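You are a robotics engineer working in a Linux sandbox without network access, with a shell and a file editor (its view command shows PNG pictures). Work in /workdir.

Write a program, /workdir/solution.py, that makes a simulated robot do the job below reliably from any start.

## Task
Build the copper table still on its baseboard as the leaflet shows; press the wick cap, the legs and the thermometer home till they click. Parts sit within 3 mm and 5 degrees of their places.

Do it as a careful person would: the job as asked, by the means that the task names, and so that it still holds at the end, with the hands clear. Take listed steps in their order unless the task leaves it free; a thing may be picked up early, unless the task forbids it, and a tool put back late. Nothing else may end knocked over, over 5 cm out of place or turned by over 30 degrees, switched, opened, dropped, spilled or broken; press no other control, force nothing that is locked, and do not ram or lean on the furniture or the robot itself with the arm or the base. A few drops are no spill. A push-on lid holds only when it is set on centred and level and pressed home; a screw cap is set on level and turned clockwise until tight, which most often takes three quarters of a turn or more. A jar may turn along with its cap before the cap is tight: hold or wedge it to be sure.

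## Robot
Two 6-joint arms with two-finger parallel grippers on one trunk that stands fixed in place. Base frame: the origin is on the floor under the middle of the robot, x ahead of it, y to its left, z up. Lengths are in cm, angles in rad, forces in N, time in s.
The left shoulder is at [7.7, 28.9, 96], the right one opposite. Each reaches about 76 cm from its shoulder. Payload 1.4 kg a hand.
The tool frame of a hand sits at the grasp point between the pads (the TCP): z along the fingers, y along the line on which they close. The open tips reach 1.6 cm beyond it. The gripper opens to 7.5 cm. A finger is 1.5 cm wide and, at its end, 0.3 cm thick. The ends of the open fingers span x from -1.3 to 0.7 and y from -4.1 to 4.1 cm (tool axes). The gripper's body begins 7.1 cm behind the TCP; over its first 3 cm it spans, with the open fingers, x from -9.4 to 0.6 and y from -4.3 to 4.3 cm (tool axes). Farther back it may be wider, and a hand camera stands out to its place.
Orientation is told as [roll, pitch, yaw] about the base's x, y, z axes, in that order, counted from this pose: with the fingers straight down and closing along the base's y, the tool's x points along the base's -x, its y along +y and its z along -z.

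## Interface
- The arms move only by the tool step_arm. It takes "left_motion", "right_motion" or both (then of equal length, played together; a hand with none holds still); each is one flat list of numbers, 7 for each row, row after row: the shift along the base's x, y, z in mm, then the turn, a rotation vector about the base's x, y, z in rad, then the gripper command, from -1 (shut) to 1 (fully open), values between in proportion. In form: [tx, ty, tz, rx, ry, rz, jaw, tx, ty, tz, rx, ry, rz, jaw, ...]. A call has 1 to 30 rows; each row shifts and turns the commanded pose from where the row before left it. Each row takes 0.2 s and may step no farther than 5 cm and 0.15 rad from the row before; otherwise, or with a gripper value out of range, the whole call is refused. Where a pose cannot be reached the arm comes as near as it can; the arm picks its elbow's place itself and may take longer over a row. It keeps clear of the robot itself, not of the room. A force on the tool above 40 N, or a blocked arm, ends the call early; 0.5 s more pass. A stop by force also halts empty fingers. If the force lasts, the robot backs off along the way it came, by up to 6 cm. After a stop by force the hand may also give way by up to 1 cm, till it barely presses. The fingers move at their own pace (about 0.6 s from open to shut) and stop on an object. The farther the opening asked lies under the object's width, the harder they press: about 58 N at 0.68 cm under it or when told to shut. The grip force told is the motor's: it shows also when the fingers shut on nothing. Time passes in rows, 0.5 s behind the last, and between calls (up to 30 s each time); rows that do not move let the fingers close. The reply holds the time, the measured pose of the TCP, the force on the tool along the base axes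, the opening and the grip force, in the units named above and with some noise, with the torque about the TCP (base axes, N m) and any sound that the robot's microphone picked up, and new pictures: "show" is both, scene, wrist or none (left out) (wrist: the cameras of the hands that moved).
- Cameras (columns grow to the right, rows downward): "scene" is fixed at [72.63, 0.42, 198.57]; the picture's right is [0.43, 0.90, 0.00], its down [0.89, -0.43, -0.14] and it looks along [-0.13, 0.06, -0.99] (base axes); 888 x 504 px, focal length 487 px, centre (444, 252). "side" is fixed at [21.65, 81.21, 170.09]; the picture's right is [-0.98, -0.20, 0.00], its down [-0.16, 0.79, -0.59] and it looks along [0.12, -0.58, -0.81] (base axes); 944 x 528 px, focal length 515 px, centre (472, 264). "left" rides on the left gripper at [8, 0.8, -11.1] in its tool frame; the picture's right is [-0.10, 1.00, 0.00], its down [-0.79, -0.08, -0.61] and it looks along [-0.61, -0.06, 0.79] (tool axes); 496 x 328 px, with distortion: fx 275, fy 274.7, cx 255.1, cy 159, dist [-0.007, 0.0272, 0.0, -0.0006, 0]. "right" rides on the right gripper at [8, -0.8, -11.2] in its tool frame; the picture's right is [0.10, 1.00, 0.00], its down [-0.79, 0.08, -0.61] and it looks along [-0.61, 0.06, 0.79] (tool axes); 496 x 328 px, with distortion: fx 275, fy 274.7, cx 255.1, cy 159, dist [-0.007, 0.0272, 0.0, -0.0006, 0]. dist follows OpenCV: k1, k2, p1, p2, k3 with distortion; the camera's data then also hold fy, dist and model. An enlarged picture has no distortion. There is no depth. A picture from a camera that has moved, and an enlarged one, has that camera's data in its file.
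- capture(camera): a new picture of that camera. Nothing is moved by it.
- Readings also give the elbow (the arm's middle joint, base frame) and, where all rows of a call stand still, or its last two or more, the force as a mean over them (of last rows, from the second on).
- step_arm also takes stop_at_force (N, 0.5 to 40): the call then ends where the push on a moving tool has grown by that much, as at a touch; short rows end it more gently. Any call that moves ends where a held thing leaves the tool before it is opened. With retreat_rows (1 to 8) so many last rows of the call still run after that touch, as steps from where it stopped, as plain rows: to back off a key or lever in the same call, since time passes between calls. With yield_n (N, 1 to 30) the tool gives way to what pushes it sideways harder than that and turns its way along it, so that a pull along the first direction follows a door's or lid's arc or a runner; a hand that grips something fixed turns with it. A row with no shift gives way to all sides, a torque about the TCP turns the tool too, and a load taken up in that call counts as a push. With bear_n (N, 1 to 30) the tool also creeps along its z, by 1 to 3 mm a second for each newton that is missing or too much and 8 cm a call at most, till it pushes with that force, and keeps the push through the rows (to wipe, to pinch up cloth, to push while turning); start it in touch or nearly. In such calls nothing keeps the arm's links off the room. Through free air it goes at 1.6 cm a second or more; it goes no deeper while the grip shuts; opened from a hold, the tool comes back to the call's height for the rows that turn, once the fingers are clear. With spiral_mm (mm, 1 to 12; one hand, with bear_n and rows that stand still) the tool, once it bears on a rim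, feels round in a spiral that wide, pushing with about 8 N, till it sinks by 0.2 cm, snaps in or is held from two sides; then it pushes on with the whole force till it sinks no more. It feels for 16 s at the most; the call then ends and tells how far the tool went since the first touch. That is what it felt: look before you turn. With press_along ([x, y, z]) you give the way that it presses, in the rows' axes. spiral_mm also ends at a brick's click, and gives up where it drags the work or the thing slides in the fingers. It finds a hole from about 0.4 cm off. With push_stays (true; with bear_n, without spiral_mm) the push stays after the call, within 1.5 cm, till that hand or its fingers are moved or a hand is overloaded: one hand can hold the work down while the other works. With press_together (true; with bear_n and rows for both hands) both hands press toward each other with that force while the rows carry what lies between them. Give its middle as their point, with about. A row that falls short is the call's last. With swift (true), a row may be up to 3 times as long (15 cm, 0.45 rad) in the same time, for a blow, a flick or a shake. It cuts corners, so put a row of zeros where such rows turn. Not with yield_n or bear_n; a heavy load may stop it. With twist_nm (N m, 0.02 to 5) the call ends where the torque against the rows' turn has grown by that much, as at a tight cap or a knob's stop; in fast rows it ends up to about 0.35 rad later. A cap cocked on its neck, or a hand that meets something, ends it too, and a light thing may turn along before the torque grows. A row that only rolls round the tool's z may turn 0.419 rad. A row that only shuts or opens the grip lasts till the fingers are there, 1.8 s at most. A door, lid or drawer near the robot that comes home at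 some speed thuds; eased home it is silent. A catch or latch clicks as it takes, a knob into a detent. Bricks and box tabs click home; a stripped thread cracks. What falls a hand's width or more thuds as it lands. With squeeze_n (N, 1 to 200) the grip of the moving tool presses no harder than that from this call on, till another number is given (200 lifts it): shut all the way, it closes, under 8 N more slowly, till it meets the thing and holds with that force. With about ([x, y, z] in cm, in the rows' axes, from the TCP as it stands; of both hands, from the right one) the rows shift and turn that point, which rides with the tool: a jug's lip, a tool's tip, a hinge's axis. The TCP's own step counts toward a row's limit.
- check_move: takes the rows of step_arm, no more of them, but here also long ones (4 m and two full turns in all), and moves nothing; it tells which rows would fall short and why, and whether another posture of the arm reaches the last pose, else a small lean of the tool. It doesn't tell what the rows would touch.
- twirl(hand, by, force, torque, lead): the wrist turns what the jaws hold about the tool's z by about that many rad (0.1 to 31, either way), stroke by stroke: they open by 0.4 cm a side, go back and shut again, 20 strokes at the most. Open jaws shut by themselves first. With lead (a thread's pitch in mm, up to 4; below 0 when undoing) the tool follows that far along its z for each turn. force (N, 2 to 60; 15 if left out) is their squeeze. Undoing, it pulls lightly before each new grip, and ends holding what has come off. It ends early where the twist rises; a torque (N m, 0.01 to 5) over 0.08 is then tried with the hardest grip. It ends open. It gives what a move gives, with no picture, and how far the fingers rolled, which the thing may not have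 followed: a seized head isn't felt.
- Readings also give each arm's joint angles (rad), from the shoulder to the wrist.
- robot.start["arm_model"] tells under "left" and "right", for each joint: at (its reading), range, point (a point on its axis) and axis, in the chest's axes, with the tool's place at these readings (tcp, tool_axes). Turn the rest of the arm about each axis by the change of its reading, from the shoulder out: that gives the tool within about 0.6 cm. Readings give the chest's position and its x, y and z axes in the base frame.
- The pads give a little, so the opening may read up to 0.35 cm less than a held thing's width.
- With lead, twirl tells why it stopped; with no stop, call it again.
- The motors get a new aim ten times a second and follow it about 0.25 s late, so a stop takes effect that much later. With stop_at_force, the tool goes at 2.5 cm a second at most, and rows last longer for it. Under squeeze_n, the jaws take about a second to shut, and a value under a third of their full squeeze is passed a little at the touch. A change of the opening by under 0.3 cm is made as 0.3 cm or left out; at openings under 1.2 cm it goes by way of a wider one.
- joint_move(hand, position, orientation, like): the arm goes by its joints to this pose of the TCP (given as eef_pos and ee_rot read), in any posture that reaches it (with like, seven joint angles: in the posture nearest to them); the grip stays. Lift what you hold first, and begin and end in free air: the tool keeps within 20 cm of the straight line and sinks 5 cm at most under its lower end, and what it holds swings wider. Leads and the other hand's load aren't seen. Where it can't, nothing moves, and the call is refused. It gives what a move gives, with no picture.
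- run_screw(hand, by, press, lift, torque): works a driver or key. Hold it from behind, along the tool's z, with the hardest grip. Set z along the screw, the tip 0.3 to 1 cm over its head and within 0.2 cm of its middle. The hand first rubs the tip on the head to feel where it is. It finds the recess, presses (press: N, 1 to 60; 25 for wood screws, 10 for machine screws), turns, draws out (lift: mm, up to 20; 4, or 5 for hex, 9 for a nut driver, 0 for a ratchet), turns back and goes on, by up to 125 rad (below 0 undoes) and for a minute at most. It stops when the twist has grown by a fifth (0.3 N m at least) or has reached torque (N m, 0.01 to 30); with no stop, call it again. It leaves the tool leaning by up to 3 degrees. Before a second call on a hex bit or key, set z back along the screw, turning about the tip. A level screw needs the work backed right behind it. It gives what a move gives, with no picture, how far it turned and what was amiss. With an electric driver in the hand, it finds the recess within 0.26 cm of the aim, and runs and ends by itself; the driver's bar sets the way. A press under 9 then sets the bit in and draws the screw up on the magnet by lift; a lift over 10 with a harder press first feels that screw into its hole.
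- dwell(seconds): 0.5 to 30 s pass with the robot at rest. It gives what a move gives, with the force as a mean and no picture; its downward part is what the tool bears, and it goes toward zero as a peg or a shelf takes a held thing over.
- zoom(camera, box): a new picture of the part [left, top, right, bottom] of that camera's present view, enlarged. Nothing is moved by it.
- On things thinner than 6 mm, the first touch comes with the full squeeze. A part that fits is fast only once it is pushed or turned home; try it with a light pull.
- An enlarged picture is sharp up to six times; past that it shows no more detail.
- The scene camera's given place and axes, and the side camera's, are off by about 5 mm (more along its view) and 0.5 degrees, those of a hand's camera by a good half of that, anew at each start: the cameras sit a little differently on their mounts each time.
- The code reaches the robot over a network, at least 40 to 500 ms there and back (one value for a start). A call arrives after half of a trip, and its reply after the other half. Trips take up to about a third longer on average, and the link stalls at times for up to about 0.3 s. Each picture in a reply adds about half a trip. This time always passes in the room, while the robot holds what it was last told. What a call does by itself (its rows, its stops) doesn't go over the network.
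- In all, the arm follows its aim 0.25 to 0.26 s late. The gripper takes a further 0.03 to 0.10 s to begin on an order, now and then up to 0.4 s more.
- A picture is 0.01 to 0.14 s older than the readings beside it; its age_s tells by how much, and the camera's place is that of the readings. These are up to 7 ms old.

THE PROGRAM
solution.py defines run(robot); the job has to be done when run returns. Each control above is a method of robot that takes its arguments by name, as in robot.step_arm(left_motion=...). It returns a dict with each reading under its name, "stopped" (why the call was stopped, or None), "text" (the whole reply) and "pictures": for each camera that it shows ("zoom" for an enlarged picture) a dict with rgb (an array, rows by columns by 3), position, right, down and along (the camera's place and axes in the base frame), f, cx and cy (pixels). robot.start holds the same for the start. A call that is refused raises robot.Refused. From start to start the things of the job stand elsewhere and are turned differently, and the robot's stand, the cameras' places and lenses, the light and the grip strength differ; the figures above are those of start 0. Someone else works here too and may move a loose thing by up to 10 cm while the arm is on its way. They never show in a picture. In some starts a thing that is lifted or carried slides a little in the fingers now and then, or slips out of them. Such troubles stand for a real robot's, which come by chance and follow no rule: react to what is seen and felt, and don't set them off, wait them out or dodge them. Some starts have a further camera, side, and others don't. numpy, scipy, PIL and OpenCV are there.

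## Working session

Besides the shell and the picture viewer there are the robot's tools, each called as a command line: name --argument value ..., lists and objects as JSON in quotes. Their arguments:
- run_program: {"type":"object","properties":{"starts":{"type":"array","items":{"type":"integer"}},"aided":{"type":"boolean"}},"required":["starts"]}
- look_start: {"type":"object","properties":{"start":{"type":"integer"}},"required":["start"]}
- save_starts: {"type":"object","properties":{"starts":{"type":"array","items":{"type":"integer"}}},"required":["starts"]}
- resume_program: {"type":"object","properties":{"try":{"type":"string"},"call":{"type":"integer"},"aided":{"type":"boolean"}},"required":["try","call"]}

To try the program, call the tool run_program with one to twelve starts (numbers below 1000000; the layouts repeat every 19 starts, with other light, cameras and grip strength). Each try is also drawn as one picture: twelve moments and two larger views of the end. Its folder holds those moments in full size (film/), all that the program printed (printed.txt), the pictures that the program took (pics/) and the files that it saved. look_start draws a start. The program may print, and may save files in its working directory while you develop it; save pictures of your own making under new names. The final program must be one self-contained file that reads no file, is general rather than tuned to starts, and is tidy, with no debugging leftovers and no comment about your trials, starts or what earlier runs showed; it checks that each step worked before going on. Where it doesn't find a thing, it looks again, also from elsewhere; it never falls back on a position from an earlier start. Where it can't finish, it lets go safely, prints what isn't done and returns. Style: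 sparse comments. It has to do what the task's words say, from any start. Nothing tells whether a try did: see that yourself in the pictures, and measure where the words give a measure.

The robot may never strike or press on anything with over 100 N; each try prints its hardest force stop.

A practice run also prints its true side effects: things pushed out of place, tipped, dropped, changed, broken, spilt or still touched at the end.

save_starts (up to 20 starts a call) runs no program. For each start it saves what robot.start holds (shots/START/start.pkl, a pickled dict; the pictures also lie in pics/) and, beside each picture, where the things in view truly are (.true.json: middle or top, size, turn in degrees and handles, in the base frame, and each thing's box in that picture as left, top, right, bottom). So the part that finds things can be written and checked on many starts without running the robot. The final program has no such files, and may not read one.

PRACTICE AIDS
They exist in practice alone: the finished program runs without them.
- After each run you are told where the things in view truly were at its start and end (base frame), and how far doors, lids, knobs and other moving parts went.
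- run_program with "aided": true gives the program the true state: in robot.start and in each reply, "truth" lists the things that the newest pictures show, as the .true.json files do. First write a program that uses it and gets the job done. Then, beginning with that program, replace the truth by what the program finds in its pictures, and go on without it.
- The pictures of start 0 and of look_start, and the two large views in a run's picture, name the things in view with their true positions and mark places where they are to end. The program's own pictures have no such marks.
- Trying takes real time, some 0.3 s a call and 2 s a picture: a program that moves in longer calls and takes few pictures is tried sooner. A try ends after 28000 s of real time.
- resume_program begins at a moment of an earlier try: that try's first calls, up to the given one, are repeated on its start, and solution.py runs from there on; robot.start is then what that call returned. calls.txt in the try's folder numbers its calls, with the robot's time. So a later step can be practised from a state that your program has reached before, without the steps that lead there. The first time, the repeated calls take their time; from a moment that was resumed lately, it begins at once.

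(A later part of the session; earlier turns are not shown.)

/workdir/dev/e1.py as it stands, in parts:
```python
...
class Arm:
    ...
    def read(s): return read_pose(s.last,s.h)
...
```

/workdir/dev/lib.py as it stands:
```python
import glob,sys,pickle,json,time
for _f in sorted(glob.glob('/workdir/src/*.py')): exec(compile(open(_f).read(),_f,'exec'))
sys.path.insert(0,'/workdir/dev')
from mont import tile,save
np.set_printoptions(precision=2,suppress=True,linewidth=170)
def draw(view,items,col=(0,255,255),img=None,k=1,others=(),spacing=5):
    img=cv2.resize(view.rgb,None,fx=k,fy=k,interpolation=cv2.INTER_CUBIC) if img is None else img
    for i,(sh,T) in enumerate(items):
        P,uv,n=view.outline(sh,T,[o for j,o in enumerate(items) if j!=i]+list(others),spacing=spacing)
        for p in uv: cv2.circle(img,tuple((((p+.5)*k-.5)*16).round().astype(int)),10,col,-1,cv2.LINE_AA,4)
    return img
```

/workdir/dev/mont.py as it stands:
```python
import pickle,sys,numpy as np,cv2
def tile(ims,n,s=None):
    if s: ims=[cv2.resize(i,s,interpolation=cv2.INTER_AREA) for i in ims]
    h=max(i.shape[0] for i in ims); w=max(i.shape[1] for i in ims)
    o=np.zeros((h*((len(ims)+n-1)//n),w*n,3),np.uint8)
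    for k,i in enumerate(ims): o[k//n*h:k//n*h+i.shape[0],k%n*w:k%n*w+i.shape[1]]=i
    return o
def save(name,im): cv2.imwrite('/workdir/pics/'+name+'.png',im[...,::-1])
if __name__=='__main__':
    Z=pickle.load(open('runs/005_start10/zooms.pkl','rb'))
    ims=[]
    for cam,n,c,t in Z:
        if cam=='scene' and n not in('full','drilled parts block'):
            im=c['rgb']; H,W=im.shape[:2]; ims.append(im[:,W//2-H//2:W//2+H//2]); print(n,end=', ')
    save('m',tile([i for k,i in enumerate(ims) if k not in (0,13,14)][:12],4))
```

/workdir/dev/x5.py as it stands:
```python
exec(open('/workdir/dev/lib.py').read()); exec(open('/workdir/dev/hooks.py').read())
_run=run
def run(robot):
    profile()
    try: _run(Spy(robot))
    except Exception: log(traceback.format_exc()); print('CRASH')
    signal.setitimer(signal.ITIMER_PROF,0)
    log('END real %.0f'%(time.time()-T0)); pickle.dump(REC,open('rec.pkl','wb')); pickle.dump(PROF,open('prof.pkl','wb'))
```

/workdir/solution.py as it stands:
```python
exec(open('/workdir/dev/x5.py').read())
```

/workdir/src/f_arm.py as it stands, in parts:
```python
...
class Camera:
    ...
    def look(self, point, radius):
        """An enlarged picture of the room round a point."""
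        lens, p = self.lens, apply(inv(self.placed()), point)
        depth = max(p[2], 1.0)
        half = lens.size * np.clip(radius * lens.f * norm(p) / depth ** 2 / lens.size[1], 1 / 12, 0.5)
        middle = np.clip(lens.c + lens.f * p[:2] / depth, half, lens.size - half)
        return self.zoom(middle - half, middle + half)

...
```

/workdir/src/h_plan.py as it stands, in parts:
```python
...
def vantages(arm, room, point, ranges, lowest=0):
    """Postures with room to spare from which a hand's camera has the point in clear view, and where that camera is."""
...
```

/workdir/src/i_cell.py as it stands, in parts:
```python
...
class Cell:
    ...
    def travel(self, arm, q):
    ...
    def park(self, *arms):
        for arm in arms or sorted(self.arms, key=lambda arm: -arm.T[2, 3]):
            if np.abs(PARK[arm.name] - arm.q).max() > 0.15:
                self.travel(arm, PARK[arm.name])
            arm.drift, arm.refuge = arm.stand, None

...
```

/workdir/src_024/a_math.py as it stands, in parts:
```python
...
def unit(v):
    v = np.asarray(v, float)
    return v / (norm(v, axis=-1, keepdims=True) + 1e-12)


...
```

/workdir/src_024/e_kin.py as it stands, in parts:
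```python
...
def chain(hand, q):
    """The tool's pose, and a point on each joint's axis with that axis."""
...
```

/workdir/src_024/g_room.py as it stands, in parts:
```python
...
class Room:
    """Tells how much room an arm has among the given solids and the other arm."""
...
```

```bash
cd /workdir && cat > dev/x6.py <<'E'
exec(open('/workdir/dev/lib.py').read())
def run(robot):
    J=Job(robot); L,R=J.arms; out=[]
    J.park()
    for q in ([0.25,0.55,1.35,1.15,0,0],[0.25,0.55,1.35,0.0,0,0],[0.25,0.55,1.35,0.7,0.9,1.2]):
        J.travel(L,np.array(q)); pts=chain('left',L.q)[1]; focus=0.25*pts[2]+0.75*pts[3]; side=chain('left',L.q)[2][1]
        ps,eyes=vantages(R,Room([],L),focus,(42,50,58),TABLE+22)
        J.travel(R,ps[np.argmax(np.abs(unit(focus-eyes)@side))])
        for cam,rad in [(R,22)]+[(c,24) for c in J.fixed]:
            v=cam.look(focus,rad); out.append((dict(rgb=v.rgb,f=v.f,cx=v.c[0]+.5,cy=v.c[1]+.5),v.T,L.q))
        J.park(R)
    pickle.dump(out,open('arm.pkl','wb'))
E
echo "exec(open('/workdir/dev/x6.py').read())" > solution.py
```

```text
(no output)
```

run_program --starts '[0]' --aided true

```text
start 0: the program ran to its end; ended at 60 s after 20 calls; force stops 0; side effects: none; picture: runs/026_start0/film.png
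truly, at the start (base frame, cm): still baseboard middle [48.0, 10.0, 78.4], turned -90.0 degrees; spirit burner middle [61.3, 15.0, 75.8], turned 80.0 degrees; stand ring middle [44.3, 39.3, 75.9], turned -88.0 degrees; copper boiler middle [28.9, 20.4, 78.4], turned -106.0 degrees; herb sieve middle [41.3, 58.7, 76.8], turned 163.0 degrees; onion head middle [43.6, -18.8, 78.9], turned -97.0 degrees; receiving glass middle [62.5, -20.2, 76.3], turned 81.0 degrees; copper cooler middle [31.6, -15.3, 77.9], turned -27.0 degrees; copper coil middle [80.7, -34.8, 76.6], turned 130.0 degrees; wick cap middle [33.0, -2.2, 75.3], turned -42.0 degrees; stand leg middle [54.7, -15.8, 79.6], turned -95.0 degrees; stand leg middle [54.4, -19.3, 79.6], turned -95.0 degrees; stand leg middle [54.1, -22.8, 79.6], turned -95.0 degrees; dial thermometer middle [62.5, 2.4, 75.8], turned -168.0 degrees; ring rest middle [44.3, 39.3, 74.9], turned -108.0 degrees; drilled parts block middle [53.9, -25.0, 75.1], turned -95.0 degrees
truly, at the end (base frame, cm): still baseboard middle [48.0, 10.0, 78.4], turned -90.0 degrees; spirit burner middle [61.3, 15.0, 75.8], turned 80.0 degrees; stand ring middle [44.3, 39.3, 75.9], turned -88.0 degrees; copper boiler middle [28.9, 20.4, 78.4], turned -106.0 degrees; herb sieve middle [41.3, 58.7, 76.8], turned 163.0 degrees; onion head middle [43.6, -18.8, 78.9], turned -97.0 degrees; receiving glass middle [62.5, -20.2, 76.3], turned 81.0 degrees; copper cooler middle [31.6, -15.3, 77.9], turned -27.0 degrees; copper coil middle [80.7, -34.8, 76.6], turned 130.0 degrees; wick cap middle [33.0, -2.2, 75.3], turned -42.0 degrees; stand leg middle [54.7, -15.8, 79.6], turned -95.0 degrees; stand leg middle [54.4, -19.3, 79.6], turned -95.0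 degrees; stand leg middle [54.1, -22.8, 79.6], turned -95.0 degrees; dial thermometer middle [62.5, 2.4, 75.8], turned -168.0 degrees; ring rest middle [44.3, 39.3, 74.9], turned -108.0 degrees
```

```bash
cd /workdir; wc -l src/*.py; cat src/a_math.py src/b_shapes.py src/c_parts.py
```

```text
   80 src/a_math.py
  181 src/b_shapes.py
   66 src/c_parts.py
  194 src/d_view.py
   68 src/e_kin.py
  233 src/f_arm.py
  147 src/g_room.py
   97 src/h_plan.py
  170 src/h_survey.py
  174 src/i_cell.py
  417 src/k_job.py
 1827 total
import collections
import contextlib
import functools
import itertools

import cv2
import numpy as np
from scipy.sparse.csgraph import dijkstra
from scipy.spatial import ConvexHull, cKDTree
from scipy.spatial.transform import Rotation

cv2.setNumThreads(1)
DEG = np.pi / 180
EX, EY, EZ = np.eye(3)
AXES = np.r_[np.eye(3), -np.eye(3)]
norm = np.linalg.norm


# ---------------------------------------------------------------- rigid motions (cm, rad)

def unit(v):
    v = np.asarray(v, float)
    return v / (norm(v, axis=-1, keepdims=True) + 1e-12)


def rot(v):
    return Rotation.from_rotvec(v).as_matrix()


def rotvec(R):
    return Rotation.from_matrix(R).as_rotvec()


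def pose(p=(0, 0, 0), R=np.eye(3)):
    p, R = np.asarray(p, float), np.asarray(R, float)
    T = np.zeros(np.broadcast_shapes(p.shape[:-1], R.shape[:-2]) + (4, 4))
    T[..., :3, :3], T[..., :3, 3], T[..., 3, 3] = R, p, 1
    return T


def spin(angle):
    return pose(R=rot(np.multiply.outer(angle, EZ)))


def inv(T):
    R = np.swapaxes(T[..., :3, :3], -1, -2)
    return pose(-(R @ T[..., :3, 3:])[..., 0], R)


def apply(T, P):
    return np.asarray(P) @ np.swapaxes(T[..., :3, :3], -1, -2) + (T[:3, 3] if T.ndim == 2 else T[..., None, :3, 3])


def shifted(T, d):
    return pose(T[..., :3, 3] + d, T[..., :3, :3])


def nudged(T, d):
    return pose(T[:3, 3] + d[:3], rot(d[3:]) @ T[:3, :3])


def gap(A, B):
    """The shift and turn that take pose A to pose B."""
    return np.concatenate([B[..., :3, 3] - A[..., :3, 3],
                           rotvec(B[..., :3, :3] @ np.swapaxes(A[..., :3, :3], -1, -2))], -1)


def swing(a, b):
    """The shortest turn from direction a to direction b."""
    c = np.cross(a, b)
    return unit(c) * np.arctan2(norm(c), a @ b)


def wrap(a, period=2 * np.pi):
    return (a + period / 2) % period - period / 2


def heading(v):
    return np.arctan2(v[..., 1], v[..., 0])


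# ---------------------------------------------------------------- solids: their outlines and what they hide

class Lathe:
    """A turned solid. Its (r, z) profile runs anticlockwise; `skip` lists corners that show no edge."""

    def __init__(self, profile, at=(0, 0), skip=(), lines=(), clear=False, notch=0.0):
        self.rz, self.at = np.array(profile, float), np.array([*at, 0.0])
        self.skip, self.lines, self.clear, self.notch = skip, lines, clear, notch
        self.d = np.roll(self.rz, -1, 0) - self.rz
        self.n = unit(self.d[:, ::-1] * [1, -1])

    def edges(self, eye, step):
        eye = eye - self.at
        rho, side = np.hypot(*eye[:2]), heading(eye)
        P, D = [], []

        def circle(r, z, keep):
            k = max(10, int(6.3 * r / step))
            a = (np.arange(k) + 0.5) * 2 * np.pi / k
            a = a[keep(rho * np.cos(a - side) - r, eye[2] - z) & (np.abs(wrap(a)) >= self.notch)]
            P.append(np.c_[r * np.cos(a), r * np.sin(a), np.full(len(a), z)])
            D.append(np.c_[-np.sin(a), np.cos(a), 0 * a])

        for i, ((r, z), d, n) in enumerate(zip(self.rz, self.d, self.n)):
            m = self.n[i - 1]
            if r > 0 and i not in self.skip:
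                join = np.logical_or if n @ m < 0.75 else np.logical_xor
                circle(r, z, lambda u, w: join(n[0] * u + n[1] * w > 0, m[0] * u + m[1] * w > 0) | self.clear)
            if n[0] > 1e-3 and r + d[0] / 2 > 0:
                c = (r - n[1] * (eye[2] - z) / n[0]) / (rho + 1e-9)
                k = int(norm(d) / step + 0.6)
                if abs(c) < 1 and k:
                    s = self.rz[i] + np.outer((np.arange(k) + 0.5) / k, d)
                    for a in (side + np.arccos(c), side - np.arccos(c)):
                        frame = np.array([[np.cos(a), np.sin(a), 0], EZ])
                        P.append(s @ frame)
                        D.append(np.tile(unit(d) @ frame, (k, 1)))
        for r, z in self.lines:
            circle(r, z, lambda u, w: (u > 0) | self.clear)
        return np.concatenate(P) + self.at, np.concatenate(D)

    def hides(self, P, eye):
        if self.clear:
            return np.zeros(len(P), bool)
        V, far, P = unit(eye - P), norm(eye - P, axis=1)[:, None], P - self.at
        (r, z), (dr, dz) = self.rz.T, self.d.T
        dz = np.where(np.abs(dz) < 1e-3, 1e-3, dz)
        u, w = r + (P[:, 2:] - z) * dr / dz, V[:, 2:] * dr / dz
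        a = (V[:, :2] ** 2).sum(1)[:, None] - w * w
        b = (V[:, :2] * P[:, :2]).sum(1)[:, None] - u * w
        disc = b * b - a * ((P[:, :2] ** 2).sum(1)[:, None] - u * u)
        hit = False
        for sign in (-1, 1):
            t = (sign * np.sqrt(np.abs(disc)) - b) / (a + 1e-12)
            s = (P[:, 2:] + t * V[:, 2:] - z) / dz
            hit = hit | (disc > 1e-9) & (t > 0.04) & (t < far) & (s >= 0) & (s <= 1) & (r + dr / 2 > 0)
        return hit.any(1)

    def surface(self, step):
        out = []
        for p, d, n in zip(self.rz, self.d, self.n):
            k = int(norm(d) / step) + 1
            for r, z in p + np.outer((np.arange(k) + 0.5) / k, d):
                a = np.linspace(0, 2 * np.pi, int(6.3 * r / step) + 3, endpoint=False) + z
                if r > 0:
                    out.append(np.c_[r * np.cos(a), r * np.sin(a), 0 * a + z])
        return np.concatenate(out) + self.at

    def pieces(self):
        a = np.arange(16) * np.pi / 8
        rings = [np.c_[r * np.cos(a), r * np.sin(a), 0 * a + z] + self.at for r, z in self.rz]
        return [np.r_[p, q] for p, q in zip(rings, rings[1:])]


class Tube:
    def __init__(self, path, radius):
        self.p, self.r = np.array(path, float)[:-1], radius
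        self.d = np.diff(path, axis=0)

    def axis(self, step):
        run = np.r_[0, np.cumsum(norm(self.d, axis=1))]
        s = np.arange(step / 2, run[-1], step)
        i = np.searchsorted(run, s) - 1
        D = unit(self.d[i])
        return self.p[i] + D * (s - run[i])[:, None], D

    def edges(self, eye, step):
        P, D = self.axis(step)
        side = np.cross(D, unit(eye - P))
        ok = norm(side, axis=1) > 0.45
        P, D, side = P[ok], D[ok], unit(side[ok]) * self.r
        return np.r_[P + side, P - side], np.r_[D, D]

    def hides(self, P, eye):
        V = unit(eye - P)
        vd, dd = V @ self.d.T, (self.d ** 2).sum(1)
        vw = V @ self.p.T - (V * P).sum(1)[:, None]
        dw = (self.p * self.d).sum(1) - P @ self.d.T
        s = np.clip((vd * vw - dw) / (dd - vd * vd + 1e-9), 0, 1)
        t = vw + s * vd
        ww = (self.p ** 2).sum(1) - 2 * P @ self.p.T + (P ** 2).sum(1)[:, None]
        between = (t > 0) & (t < norm(eye - P, axis=1)[:, None])
        return ((ww + 2 * s * dw + s * s * dd - t * t < (0.93 * self.r) ** 2) & between).any(1)

    def surface(self, step):
        P = self.axis(step)[0]
        return np.concatenate([P + self.r * v for v in AXES])

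    def pieces(self):
        return [np.r_[p + self.r * AXES, p + d + self.r * AXES] for p, d in zip(self.p, self.d)]


class Hull:
    """A convex solid; only the listed pairs of corners count as edges."""

    def __init__(self, corners, pairs=()):
        self.v, self.pairs = np.array(corners, float), pairs
        self.planes = np.unique(ConvexHull(self.v).equations.round(5), axis=0)

    def edges(self, eye, step):
        P, D = [np.zeros((0, 3))], [np.zeros((0, 3))]
        for i, j in self.pairs:
            d = self.v[j] - self.v[i]
            k = int(norm(d) / step) + 1
            P.append(self.v[i] + np.outer((np.arange(k) + 0.5) / k, d))
            D.append(np.tile(unit(d), (k, 1)))
        return np.concatenate(P), np.concatenate(D)

    def hides(self, P, eye):
        rate = (eye - P) @ self.planes[:, :3].T
        t = -(P @ self.planes[:, :3].T + self.planes[:, 3] + 0.01) / np.where(np.abs(rate) < 1e-9, 1e-9, rate)
        return np.where(rate < 0, t, 0).max(1) < np.where(rate >= 0, t, 1).min(1)

    def surface(self, step):
        out = []
        for a, b, c in self.v[ConvexHull(self.v).simplices]:
            u, w = (np.linspace(0, 1, int(max(norm(p - a), norm(b - c)) / step) + 2) for p in (b, c))
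            uw = np.array(list(itertools.product(u, w)))
            out.append(a + uw[uw.sum(1) < 1.001] @ [b - a, c - a])
        return np.concatenate(out)

    def pieces(self):
        return [self.v]


def box(lo, hi, edged=True):
    pairs = [(i, i + b) for i in range(8) for b in (1, 2, 4) if not i & b]
    return Hull(list(itertools.product(*zip(lo, hi))), pairs if edged else ())


def hoop(inner, outer, low, high, at=(0, 0), **more):
    return Lathe([(inner, low), (outer, low), (outer, high), (inner, high)], at, **more)


def thinned(P, step):
    return P[np.unique((P / step).round() @ [1e8, 1e4, 1], return_index=True)[1]]


class Shape:
    def __init__(self, *solids, grain=0.3):
        self.solids = solids
        self.cloud = thinned(np.concatenate([s.surface(grain) for s in solids]), grain)
        self.points = thinned(self.cloud, 2.5 * grain)
        self.centre = (self.cloud.min(0) + self.cloud.max(0)) / 2
        self.radius = norm(self.cloud - self.centre, axis=1).max() + 0.3

    def hides(self, T, P, eye):
        P, eye = apply(inv(T), P), apply(inv(T), eye)
        near = norm(np.cross(self.centre - P, unit(eye - P)), axis=1) < self.radius
        out = np.zeros(len(P), bool)
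        if near.any():
            out[near] = np.any([s.hides(P[near], eye) for s in self.solids], 0)
        return out

    def edges(self, T, eye, step):
        P, D = map(np.concatenate, zip(*(s.edges(apply(inv(T), eye), step) for s in self.solids)))
        P, D = apply(T, P), D @ T[:3, :3].T
        seen = ~self.hides(T, P, eye)
        return P[seen], D[seen]



# ---------------------------------------------------------------- the kit, as the leaflet draws it

TABLE = 74.0
BOARD_TOP, BURNER_X, PEDESTAL_X, GLASS_X = 1.8, -8.5, 4.5, 11.8
THIRDS = [5.8 * np.array([np.cos(a), np.sin(a)]) for a in np.radians([90, 210, 330])]
PEGS = (-9.25, -5.75, -2.25)


def slab(length, width, low, high, round_off):
    corners, b = [(1, 1), (-1, 1), (-1, -1), (1, -1), (1, 1)], round_off
    levels = ((b, low), (0, low + b), (0, high - b), (b, high))
    body = Hull([(x * (length - u), y * (width - u), z) for x, y in corners[:4] for u, z in levels])
    return [body] + [Tube([(x * (length - b), y * (width - b), z) for x, y in corners], b) for z in (high - b, low + b)]


def hole(radius, z, at):
    return hoop(radius, radius + 0.01, z - 0.02, z + 0.002, at, skip=(0, 1, 2))


def baseboard():
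    t = BOARD_TOP
    socket = [(0.53, t), (0.845, t), (0.845, 3.21), (0.625, 3.21), (0.53, 3.07)]
    return Shape(*slab(15.98, 7.48, 0.2, t, 0.28),
                 hoop(2.8, 2.96, t, 2.42, (BURNER_X, 0)), hoop(2.14, 2.29, t, 2.32, (GLASS_X, 0)),
                 Lathe([(0, t), (3.38, t), (3.38, 8.03), (0, 8.03)], (PEDESTAL_X, 0), skip=(2,)),
                 hoop(2.98, 3.38, 8.03, 8.87, (PEDESTAL_X, 0), notch=0.23),
                 *[Lathe(socket, p + [BURNER_X, 0], skip=(0, 4)) for p in THIRDS], grain=0.35)


def worm():
    u, turns = np.linspace(0, 1, 7)[:-1], 23.62
    ease = u + 0.78 * u * (1 - u)
    a = np.r_[2.27 * (u - 1), np.linspace(0, turns, 53), turns + 2.27 * (1 - u[::-1])]
    r = 2.37 * np.r_[ease, np.ones(53), ease[::-1]]
    z = np.r_[2.29 + 0.39 * u, np.linspace(2.68, 6.87, 53), 7.28 - 0.41 * u[::-1]]
    funnel = [(0, 7.05), (0.25, 7.05), (0.9, 8.12), (0.94, 8.12), (0.94, 9.7), (0.85, 9.7), (0.52, 9.2), (0.52, 8.2), (0, 8.2)]
    return Shape(Tube(np.r_[[[0, 0, 0]], np.c_[r * np.cos(a), r * np.sin(a), z]], 0.282), Lathe(funnel, skip=(2, 7)))


SHAPES = {
    "baseboard": baseboard(),
    "block": Shape(*slab(11.25, 3, 0, 2.2, 0.15), *[hole(0.57, 2.2, (x, 0)) for x in PEGS]),
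    "rest": Shape(box((-4.3, -4.3, 0), (4.3, 4.3, 0.55)), box((-4.3, -4.3, 0.55), (-3.2, 4.3, 1.8)), box((3.2, -4.3, 0.55), (4.3, 4.3, 1.8))),
    "leaflet": Shape(Hull([(x, y + d, z) for x in (-21.1, 21.1) for y, z in ((0, 0.1), (15.15, 26.4)) for d in (0, 0.3)],
                          [(0, 2), (4, 6), (0, 4), (2, 6)]), box((-21, 0.4, 0), (21, 19.3, 0.2), False), grain=0.7),
    "burner": Shape(Lathe([(0, 0), (2.6, 0), (2.6, 2.12), (2.12, 2.76), (1, 2.76), (1, 3.45), (0.91, 3.6), (0, 3.6)])),
    "cap": Shape(Lathe([(0, 1.1), (1.02, 1.1), (1.02, 0), (1.35, 0), (1.35, 1.39), (1.06, 1.6), (0.4, 1.6), (0.4, 2.04),
                        (0.375, 2.04), (0.375, 2.6), (0, 2.6)], skip=(1, 5), lines=[(1.355, 1.39)])),
    "leg": Shape(Lathe([(0, 0), (0.5, 0), (0.5, 9), (0.29, 9), (0.29, 9.6), (0.1, 10), (0, 10)])),
    "ring": Shape(hoop(4.5, 6.8, 0, 0.3), *[hole(0.405, 0.3, p) for p in THIRDS]),
    "boiler": Shape(Lathe([(0, 0), (3.38, 0), (4.05, 0.5), (4.4, 2.55), (4.75, 2.55), (4.75, 2.95), (4.47, 2.95), (4.53, 4),
                           (4.3, 5), (3.6, 6), (2.5, 6.75), (2.5, 8.8), (2.44, 8.8), (2.44, 6.8), (0, 1)], skip=(3, 10, 12, 13))),
    "sieve": Shape(Lathe([(0, 0), (2.02, 0), (2.29, 0.44), (2.29, 3.42), (2.56, 3.42), (2.56, 3.56), (2.2, 3.56), (2.2, 0.2),
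                          (0.2, 0.2), (0.2, 4.26), (0.635, 4.26), (0.635, 5.4), (0.5, 5.6), (0, 5.6)])),
    "glass": Shape(Lathe([(0, 0), (1.9, 0), (1.9, 4.6), (1.72, 4.6), (1.72, 0.32), (0, 0.32)], clear=True,
                         lines=[(1.92, 1.34), (1.92, 2.46), (1.92, 3.58)])),
    "cooler": Shape(Lathe([(0, 0), (2.87, 0), (2.87, 7.56), (2.9, 7.56), (2.9, 7.8), (2.82, 7.8), (2.82, 0.2), (0, 0.2)], skip=(2,)),
                    Tube([(2.8, 0, 0.71), (5.8, 0, 0.69), (6.55, 0, 0.38)], 0.28)),
    "coil": worm(),
    "head": Shape(Lathe([(0, 3), (2.6, 1.2), (2.6, 0), (2.82, 0), (2.82, 1.39), (3.43, 2.3), (3.74, 3.3), (3.59, 4.3), (3.03, 5.3),
                         (2.01, 6.3), (1.18, 7.3), (1.08, 8), (1.08, 9.29), (0.27, 9.29), (0.27, 8), (0, 8)], skip=(1, 14)),
                  Tube([(0.8, 0, 7.9), (3.73, 0, 9.05), (7.2, 0, 9.2), (10.71, 0, 7.41), (12.64, 0, 4.7), (13, 0, 3.15), (13, 0, 0)], 0.457)),
    "thermometer": Shape(Lathe([(0, 0), (0.1, 0), (0.233, 0.4), (0.233, 3.67), (0.69, 3.67), (0.69, 4.47), (1.8, 4.47), (1.8, 5.5), (0, 5.5)])),
}
```

```bash
cd /workdir; cat src/d_view.py src/e_kin.py
```

```text
# ---------------------------------------------------------------- pictures

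def camera_pose(pic):
    u, _, v = np.linalg.svd(np.c_[pic["right"], pic["down"], pic["along"]])
    return pose(pic["position"], u @ v)


class View:
    """An undistorted picture; T is the camera's pose."""

    def __init__(self, pic, T=None):
        self.T = camera_pose(pic) if T is None else T
        self.rgb, self.f = np.ascontiguousarray(pic["rgb"]), float(pic["f"])
        self.c = np.array([pic["cx"], pic["cy"]]) - 0.5
        self.size = np.array(self.rgb.shape[1::-1])
        if pic.get("dist") is not None:
            K = np.array([[self.f, 0, self.c[0]], [0, self.f, self.c[1]], [0, 0, 1]])
            lens = K * [[1, 1, 1], [1, pic.get("fy", self.f) / self.f, 1], [1, 1, 1]]
            maps = cv2.initUndistortRectifyMap(lens, np.array(pic["dist"], float), None, K, tuple(self.size), cv2.CV_32F)
            self.rgb = cv2.remap(self.rgb, *maps, cv2.INTER_CUBIC, borderMode=cv2.BORDER_REPLICATE)
        self._slopes = None

    @property
    def eye(self):
        return self.T[:3, 3]

    @property
    def slopes(self):
        if self._slopes is None:
            lab = cv2.cvtColor(self.rgb.astype(np.float32) / 255, cv2.COLOR_RGB2Lab)
            light = 45 * np.log(lab[..., 0] + 25)
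            img = np.dstack([cv2.GaussianBlur(light, (0, 0), 0.7), 1.5 * cv2.GaussianBlur(lab[..., 1:], (0, 0), 1.1)])
            slopes = [cv2.Sobel(img, cv2.CV_32F, 1 - k, k, scale=0.125) for k in (0, 1)]
            grain = max(0.12, float(np.median(norm(slopes[0][::5, ::5], axis=2))))
            self._slopes = [s / grain for s in slopes]
        return self._slopes

    def project(self, P):
        Q = apply(inv(self.T), P)
        return self.c + self.f * Q[..., :2] / np.maximum(Q[..., 2:], 0.5)

    def rays(self, uv):
        q = (np.asarray(uv, float) - self.c) / self.f
        return np.concatenate([q, np.ones_like(q[..., :1])], -1) @ self.T[:3, :3].T

    def on_plane(self, uv, z):
        d = self.rays(uv)
        return self.eye + d * ((z - self.eye[2]) / np.minimum(d[..., 2:], -0.02))

    def holds(self, uv, margin=3):
        return ((uv > margin) & (uv < self.size - 1 - margin)).all(-1)

    def outline(self, shape, T, others=(), spacing=5):
        """Visible edge points of a shape, their pixels and their normals in the picture."""
        step = spacing * norm(apply(T, shape.centre) - self.eye) / self.f
        P, D = shape.edges(T, self.eye, step)
        uv = self.project(P)
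        keep = self.holds(uv)
        for other, To in others:
            keep[keep] = ~other.hides(To, P[keep], self.eye)
        P, D, uv = P[keep], D[keep], uv[keep]
        return P, uv, unit(self.project(P + 0.01 * D) - uv)[:, ::-1] * [1, -1]

    def edges_near(self, uv, n, reach, most=4):
        """Offsets along the normals at which the picture has an edge, and how clear each is (0 to 1)."""
        s, t = np.arange(-reach - 1, reach + 2.0), n[:, ::-1] * [1, -1]
        at = uv[:, None, None] + s[:, None, None] * n[:, None, None] + np.array([[-2], [0], [2]]) * t[:, None, None]
        grid = at.reshape(len(uv), -1, 2).astype(np.float32)
        gx, gy = (cv2.remap(g, grid, None, cv2.INTER_LINEAR).reshape(*at.shape[:3], 3).mean(2) for g in self.slopes)
        across = norm(gx * n[:, None, :1] + gy * n[:, None, 1:], axis=2)
        along = norm(gx * t[:, None, :1] + gy * t[:, None, 1:], axis=2)
        a, b, c = across[:, :-2], across[:, 1:-1], across[:, 2:]
        strength = np.where((b > a) & (b >= c), np.maximum(b - 1.5 * along[:, 1:-1] - 0.7, 0), 0)
        offset = s[1:-1] + np.clip(0.5 * (a - c) / np.minimum(a - 2 * b + c, -1e-6), -0.5, 0.5)
        best = np.argsort(-strength, axis=1)[:, :most]
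        strength = np.take_along_axis(strength, best, 1)
        return np.take_along_axis(offset, best, 1), strength / (strength + 3)

    def pull(self, P, n, about):
        """Pixels along n that the points move for a shift and for a turn about a point."""
        Q = apply(inv(self.T), P)
        g = self.f / Q[:, 2:] * np.c_[n, -(n * Q[:, :2]).sum(1) / Q[:, 2]] @ self.T[:3, :3].T
        return np.c_[g, np.cross(P - about, g)]

    def around(self, point, radius):
        """The part of the picture that shows the room round a point."""
        uv, half = self.project(point), 1.3 * radius * self.f / norm(point - self.eye) + 10
        lo = np.clip(uv - half, 0, self.size - 24).astype(int)
        hi = np.clip(uv + half, lo + 24, self.size).astype(int)
        cx, cy = self.c + 0.5 - lo
        return View(dict(rgb=self.rgb[lo[1]:hi[1], lo[0]:hi[0]], f=self.f, cx=cx, cy=cy), self.T)

    def smaller(self, k):
        size = (self.size / k).astype(int)
        rgb = cv2.resize(self.rgb[:int(size[1] * k), :int(size[0] * k)], tuple(size), interpolation=cv2.INTER_AREA)
        cx, cy = (self.c + 0.5) / k
        return View(dict(rgb=rgb, f=self.f / k, cx=cx, cy=cy), self.T)

    def edge_maps(self, pad):
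        """For each of 12 directions, how much more of such an edge lies at a pixel than round about."""
        gx, gy = self.slopes
        xx, xy, yy = (cv2.GaussianBlur((a * b).sum(2), (0, 0), 0.8) for a, b in ((gx, gx), (gx, gy), (gy, gy)))
        maps = []
        for a in np.arange(12) * np.pi / 12:
            across = np.maximum(xx * np.cos(a) ** 2 + xy * np.sin(2 * a) + yy * np.sin(a) ** 2, 0).astype(np.float32)
            m = np.maximum(np.sqrt(across) - 1.3 * np.sqrt(np.abs(xx + yy - across)), 0)
            m = cv2.GaussianBlur(m / (m + 3), (0, 0), 0.8)
            maps.append(np.pad(m - 0.7 * cv2.blur(m, (15, 15)), pad))
        return maps


def slide(maps, pad, uv, n, window):
    """The edge score of an outline at every shift of up to `window` pixels."""
    total = np.zeros((2 * window + 1,) * 2, np.float32)
    bins = np.round(heading(n) / (np.pi / 12)).astype(int) % 12
    for (u, v), b in zip(np.round(uv).astype(int) + pad - window, bins):
        total += maps[b][v:v + 2 * window + 1, u:u + 2 * window + 1]
    return total


def peaks(score, count, apart):
    top = np.flatnonzero(score >= cv2.dilate(score, np.ones((2 * apart + 1,) * 2, np.uint8)))
    top = top[np.argsort(-score.flat[top])[:count]]
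    return [(score.flat[i], np.array(np.unravel_index(i, score.shape)[::-1])) for i in top]


def belief(shift, turn, axes=np.eye(3)):
    """An information matrix from the doubts in place (cm) and turn (degrees) along the given axes."""
    axes = np.kron(np.eye(2), axes)
    return axes @ np.diag(np.r_[np.ones(3) * shift, np.ones(3) * turn * DEG] ** -2.0) @ axes.T


class Fit:
    """Moves a group of shapes, rigidly tied to the pose T, onto the edges in the pictures."""

    def __init__(self, views, group, T, prior, others=(), gates=(10, 5, 3), mean=None):
        mean = T if mean is None else mean
        for reach in gates:
            J, offsets, clear = [np.zeros((0, 6))], [np.zeros((0, 4))], [np.zeros((0, 4))]
            placed = [(shape, T @ L) for shape, L in group]
            for view in views:
                for i, (shape, Ts) in enumerate(placed):
                    P, uv, n = view.outline(shape, Ts, placed[:i] + placed[i + 1:] + list(others))
                    if len(P):
                        o, w = view.edges_near(uv, n, reach + 1)
                        J.append(view.pull(P, n, T[:3, 3])), offsets.append(o), clear.append(w)
            J, offsets, clear = map(np.concatenate, (J, offsets, clear))
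            d, away = np.zeros(6), gap(mean, T)
            for sigma in np.geomspace(reach * 0.6, max(0.8, reach * 0.2), 7):
                miss = offsets - (J @ d)[:, None]
                w = clear * np.exp(-0.5 * (miss / sigma) ** 2)
                w /= 0.15 + w.sum(1, keepdims=True)
                trust = 0.15 / max(sigma, 1) ** 2
                self.info = trust * (J.T * w.sum(1)) @ J
                d += 1.3 * np.linalg.solve(self.info + prior, trust * J.T @ (w * miss).sum(1) - prior @ (away + d))
            T = nudged(T, d)
        near = (clear * np.exp(-0.5 * ((offsets - (J @ d)[:, None]) / 1.0) ** 2)).max(1)
        self.T, self.count, self.total = T, len(near), near.sum()
        self.score = self.total / max(self.count, 20)
        self.strain = gap(mean, T) @ prior @ gap(mean, T)


def hunt(view, maps, group, guesses, window, others=()):
    """Slides each guessed pose over the picture; gives the best as (score, guess, pixel shift)."""
    pad, found = (len(maps[0]) - view.size[1]) // 2, []
    for T in guesses:
        placed = [(shape, T @ L) for shape, L in group]
        lines = [view.outline(*placed[i], placed[:i] + placed[i + 1:] + list(others), 3) for i in range(len(placed))]
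        uv, n = (np.concatenate([line[k] for line in lines]) for k in (1, 2))
        if len(uv) > 10:
            score = slide(maps, pad, uv, n, window) / np.sqrt(len(uv))
            found += [(s, T, at - window) for s, at in peaks(score, 3, 2)]
    return sorted(found, key=lambda c: -c[0])


def seek(views, group, T, prior, others=(), guesses=None):
    """A fit that may start further off than the edges lie apart."""
    doubt, (shape, L) = np.linalg.inv(prior), group[0]
    centre, starts, small = apply(T @ L, shape.centre), [T], []
    for view in views:
        J = view.pull(np.array([centre, centre]), np.eye(2), T[:3, 3])
        spread = 3 * np.sqrt(np.linalg.eigvalsh(J @ doubt @ J.T)[1])
        k = float(np.clip(min(spread / 15, shape.radius * view.f / norm(centre - view.eye) / 35), 1, 4))
        small.append(view.smaller(k))
        window = int(min(spread / k, 150)) + 2
        for _, guess, shift in hunt(small[-1], small[-1].edge_maps(window), group, guesses or [T], window, others)[:3 if guesses else 2]:
            start = nudged(guess, doubt @ J.T @ np.linalg.solve(J @ doubt @ J.T + np.eye(2), shift * k))
            if guess is not T or norm(shift) > 2.5:
                starts.append(start)
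    if len(starts) > 1:
        fits = [Fit(small, group, start, prior, others, (6, 4), T) for start in starts]
        starts = [max(fits, key=lambda fit: fit.total - 0.3 * fit.strain).T]
    return Fit(views, group, starts[0], prior, others, (10, 5, 3), T)

# ---------------------------------------------------------------- the arms' geometry

HANDS = ("left", "right")
DOWN = np.diag([-1.0, 1, -1])
ROOT = {"left": np.array([6.0, 30, 96]), "right": np.array([6.0, -30, 96])}
UPPER, FORE, CRANK, WRIST, SHOULDER = 26.4, 25.224, 0.2402, 7.4, 2.0
TIP, PAD = np.array([4.4, 0, 16.61]), np.array([0, 0, 0.6])
LOW = np.array([-2.5, -1.53, 0.04, -1.535, -1.535, -2.059])
HIGH = np.array([2.5, 2.05, 3.05, 1.535, 1.535, 2.059])


def tool(yaw, lean=0.0, roll=0.0):
    """Tool axes: the camera looks toward `yaw`, and the fingers lean forward from straight down."""
    yaw, lean, roll = np.broadcast_arrays(yaw, lean, roll)
    return Rotation.from_euler("xyz", np.stack([roll, -lean, yaw], -1)).as_matrix() @ DOWN


def chain(hand, q):
    """The tool's pose, and a point on each joint's axis with that axis."""
    h, a, b, c, t, r = np.moveaxis(np.asarray(q, float), -1, 0)[..., None]
    out, side = np.cos(h) * EX + np.sin(h) * EY, np.cos(h) * EY - np.sin(h) * EX
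    ray = lambda angle: out * np.sin(angle) + EZ * np.cos(angle)
    shoulder = ROOT[hand] + SHOULDER * out
    elbow = shoulder + UPPER * ray(a)
    wrist = elbow + FORE * ray(a + b - CRANK)
    d, up = ray(a + b + c), ray(a + b + c - np.pi / 2)
    centre = wrist + WRIST * d
    z, y = d * np.cos(t) + side * np.sin(t), side * np.cos(t) - d * np.sin(t)
    x = y * np.sin(r) - up * np.cos(r)
    R = np.stack([x, np.cross(z, x), z], -1)
    points = np.stack([ROOT[hand] + 0 * out, shoulder, elbow, wrist, centre, centre], -2)
    return pose(centre + R @ TIP, R), points, np.stack([EZ + 0 * out, side, side, side, up, z], -2)


def forward(hand, q):
    return chain(hand, q)[0]


def rates(hand, q, point):
    """The shift of a point of the tool, and the tool's turn, for each joint's turn."""
    T, joints, axes = chain(hand, q)
    return np.concatenate([np.cross(axes, (T[..., :3, :3] @ point + T[..., :3, 3])[..., None, :] - joints), axes], -1)


def inverse(hand, T):
    """Joint angles for tool poses, and how far (rad) they stay from the limits; below 0 is out of reach."""
    x, z = T[..., :3, 0], T[..., :3, 2]
    dot = lambda u, v: (u * v).sum(-1)
    C = T[..., :3, 3] - T[..., :3, :3] @ TIP - ROOT[hand]
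    h = heading(C)
    out, side = np.stack([np.cos(h), np.sin(h), 0 * h], -1), np.stack([-np.sin(h), np.cos(h), 0 * h], -1)
    t = np.arcsin(np.clip(dot(z, side), -1, 1))
    pitch = np.arctan2(dot(z, out), z[..., 2]) % (2 * np.pi)
    u, w = dot(C, out) - SHOULDER - WRIST * np.sin(pitch), C[..., 2] - WRIST * np.cos(pitch)
    span = np.hypot(u, w)
    bend = np.arccos(np.clip((span ** 2 - UPPER ** 2 - FORE ** 2) / (2 * UPPER * FORE), -1, 1))
    a = np.arctan2(u, w) - np.arctan2(FORE * np.sin(bend), UPPER + FORE * np.cos(bend))
    up = EZ * np.sin(pitch)[..., None] - out * np.cos(pitch)[..., None]
    r = np.arctan2(dot(x, np.cross(up, z)), -dot(x, up))
    q = np.stack([h, a, bend + CRANK, pitch - a - bend - CRANK, t, r], -1)
    slack = np.minimum(np.minimum(q - LOW, HIGH - q).min(-1), (UPPER + FORE - 0.3 - span) / 12)
    return q, np.minimum(slack, (dot(C, out) - 8) / 20)


def read_pose(reply, hand):
    return pose(reply[hand + "_eef_pos"], Rotation.from_euler("xyz", reply[hand + "_ee_rot"]).as_matrix() @ DOWN)
```

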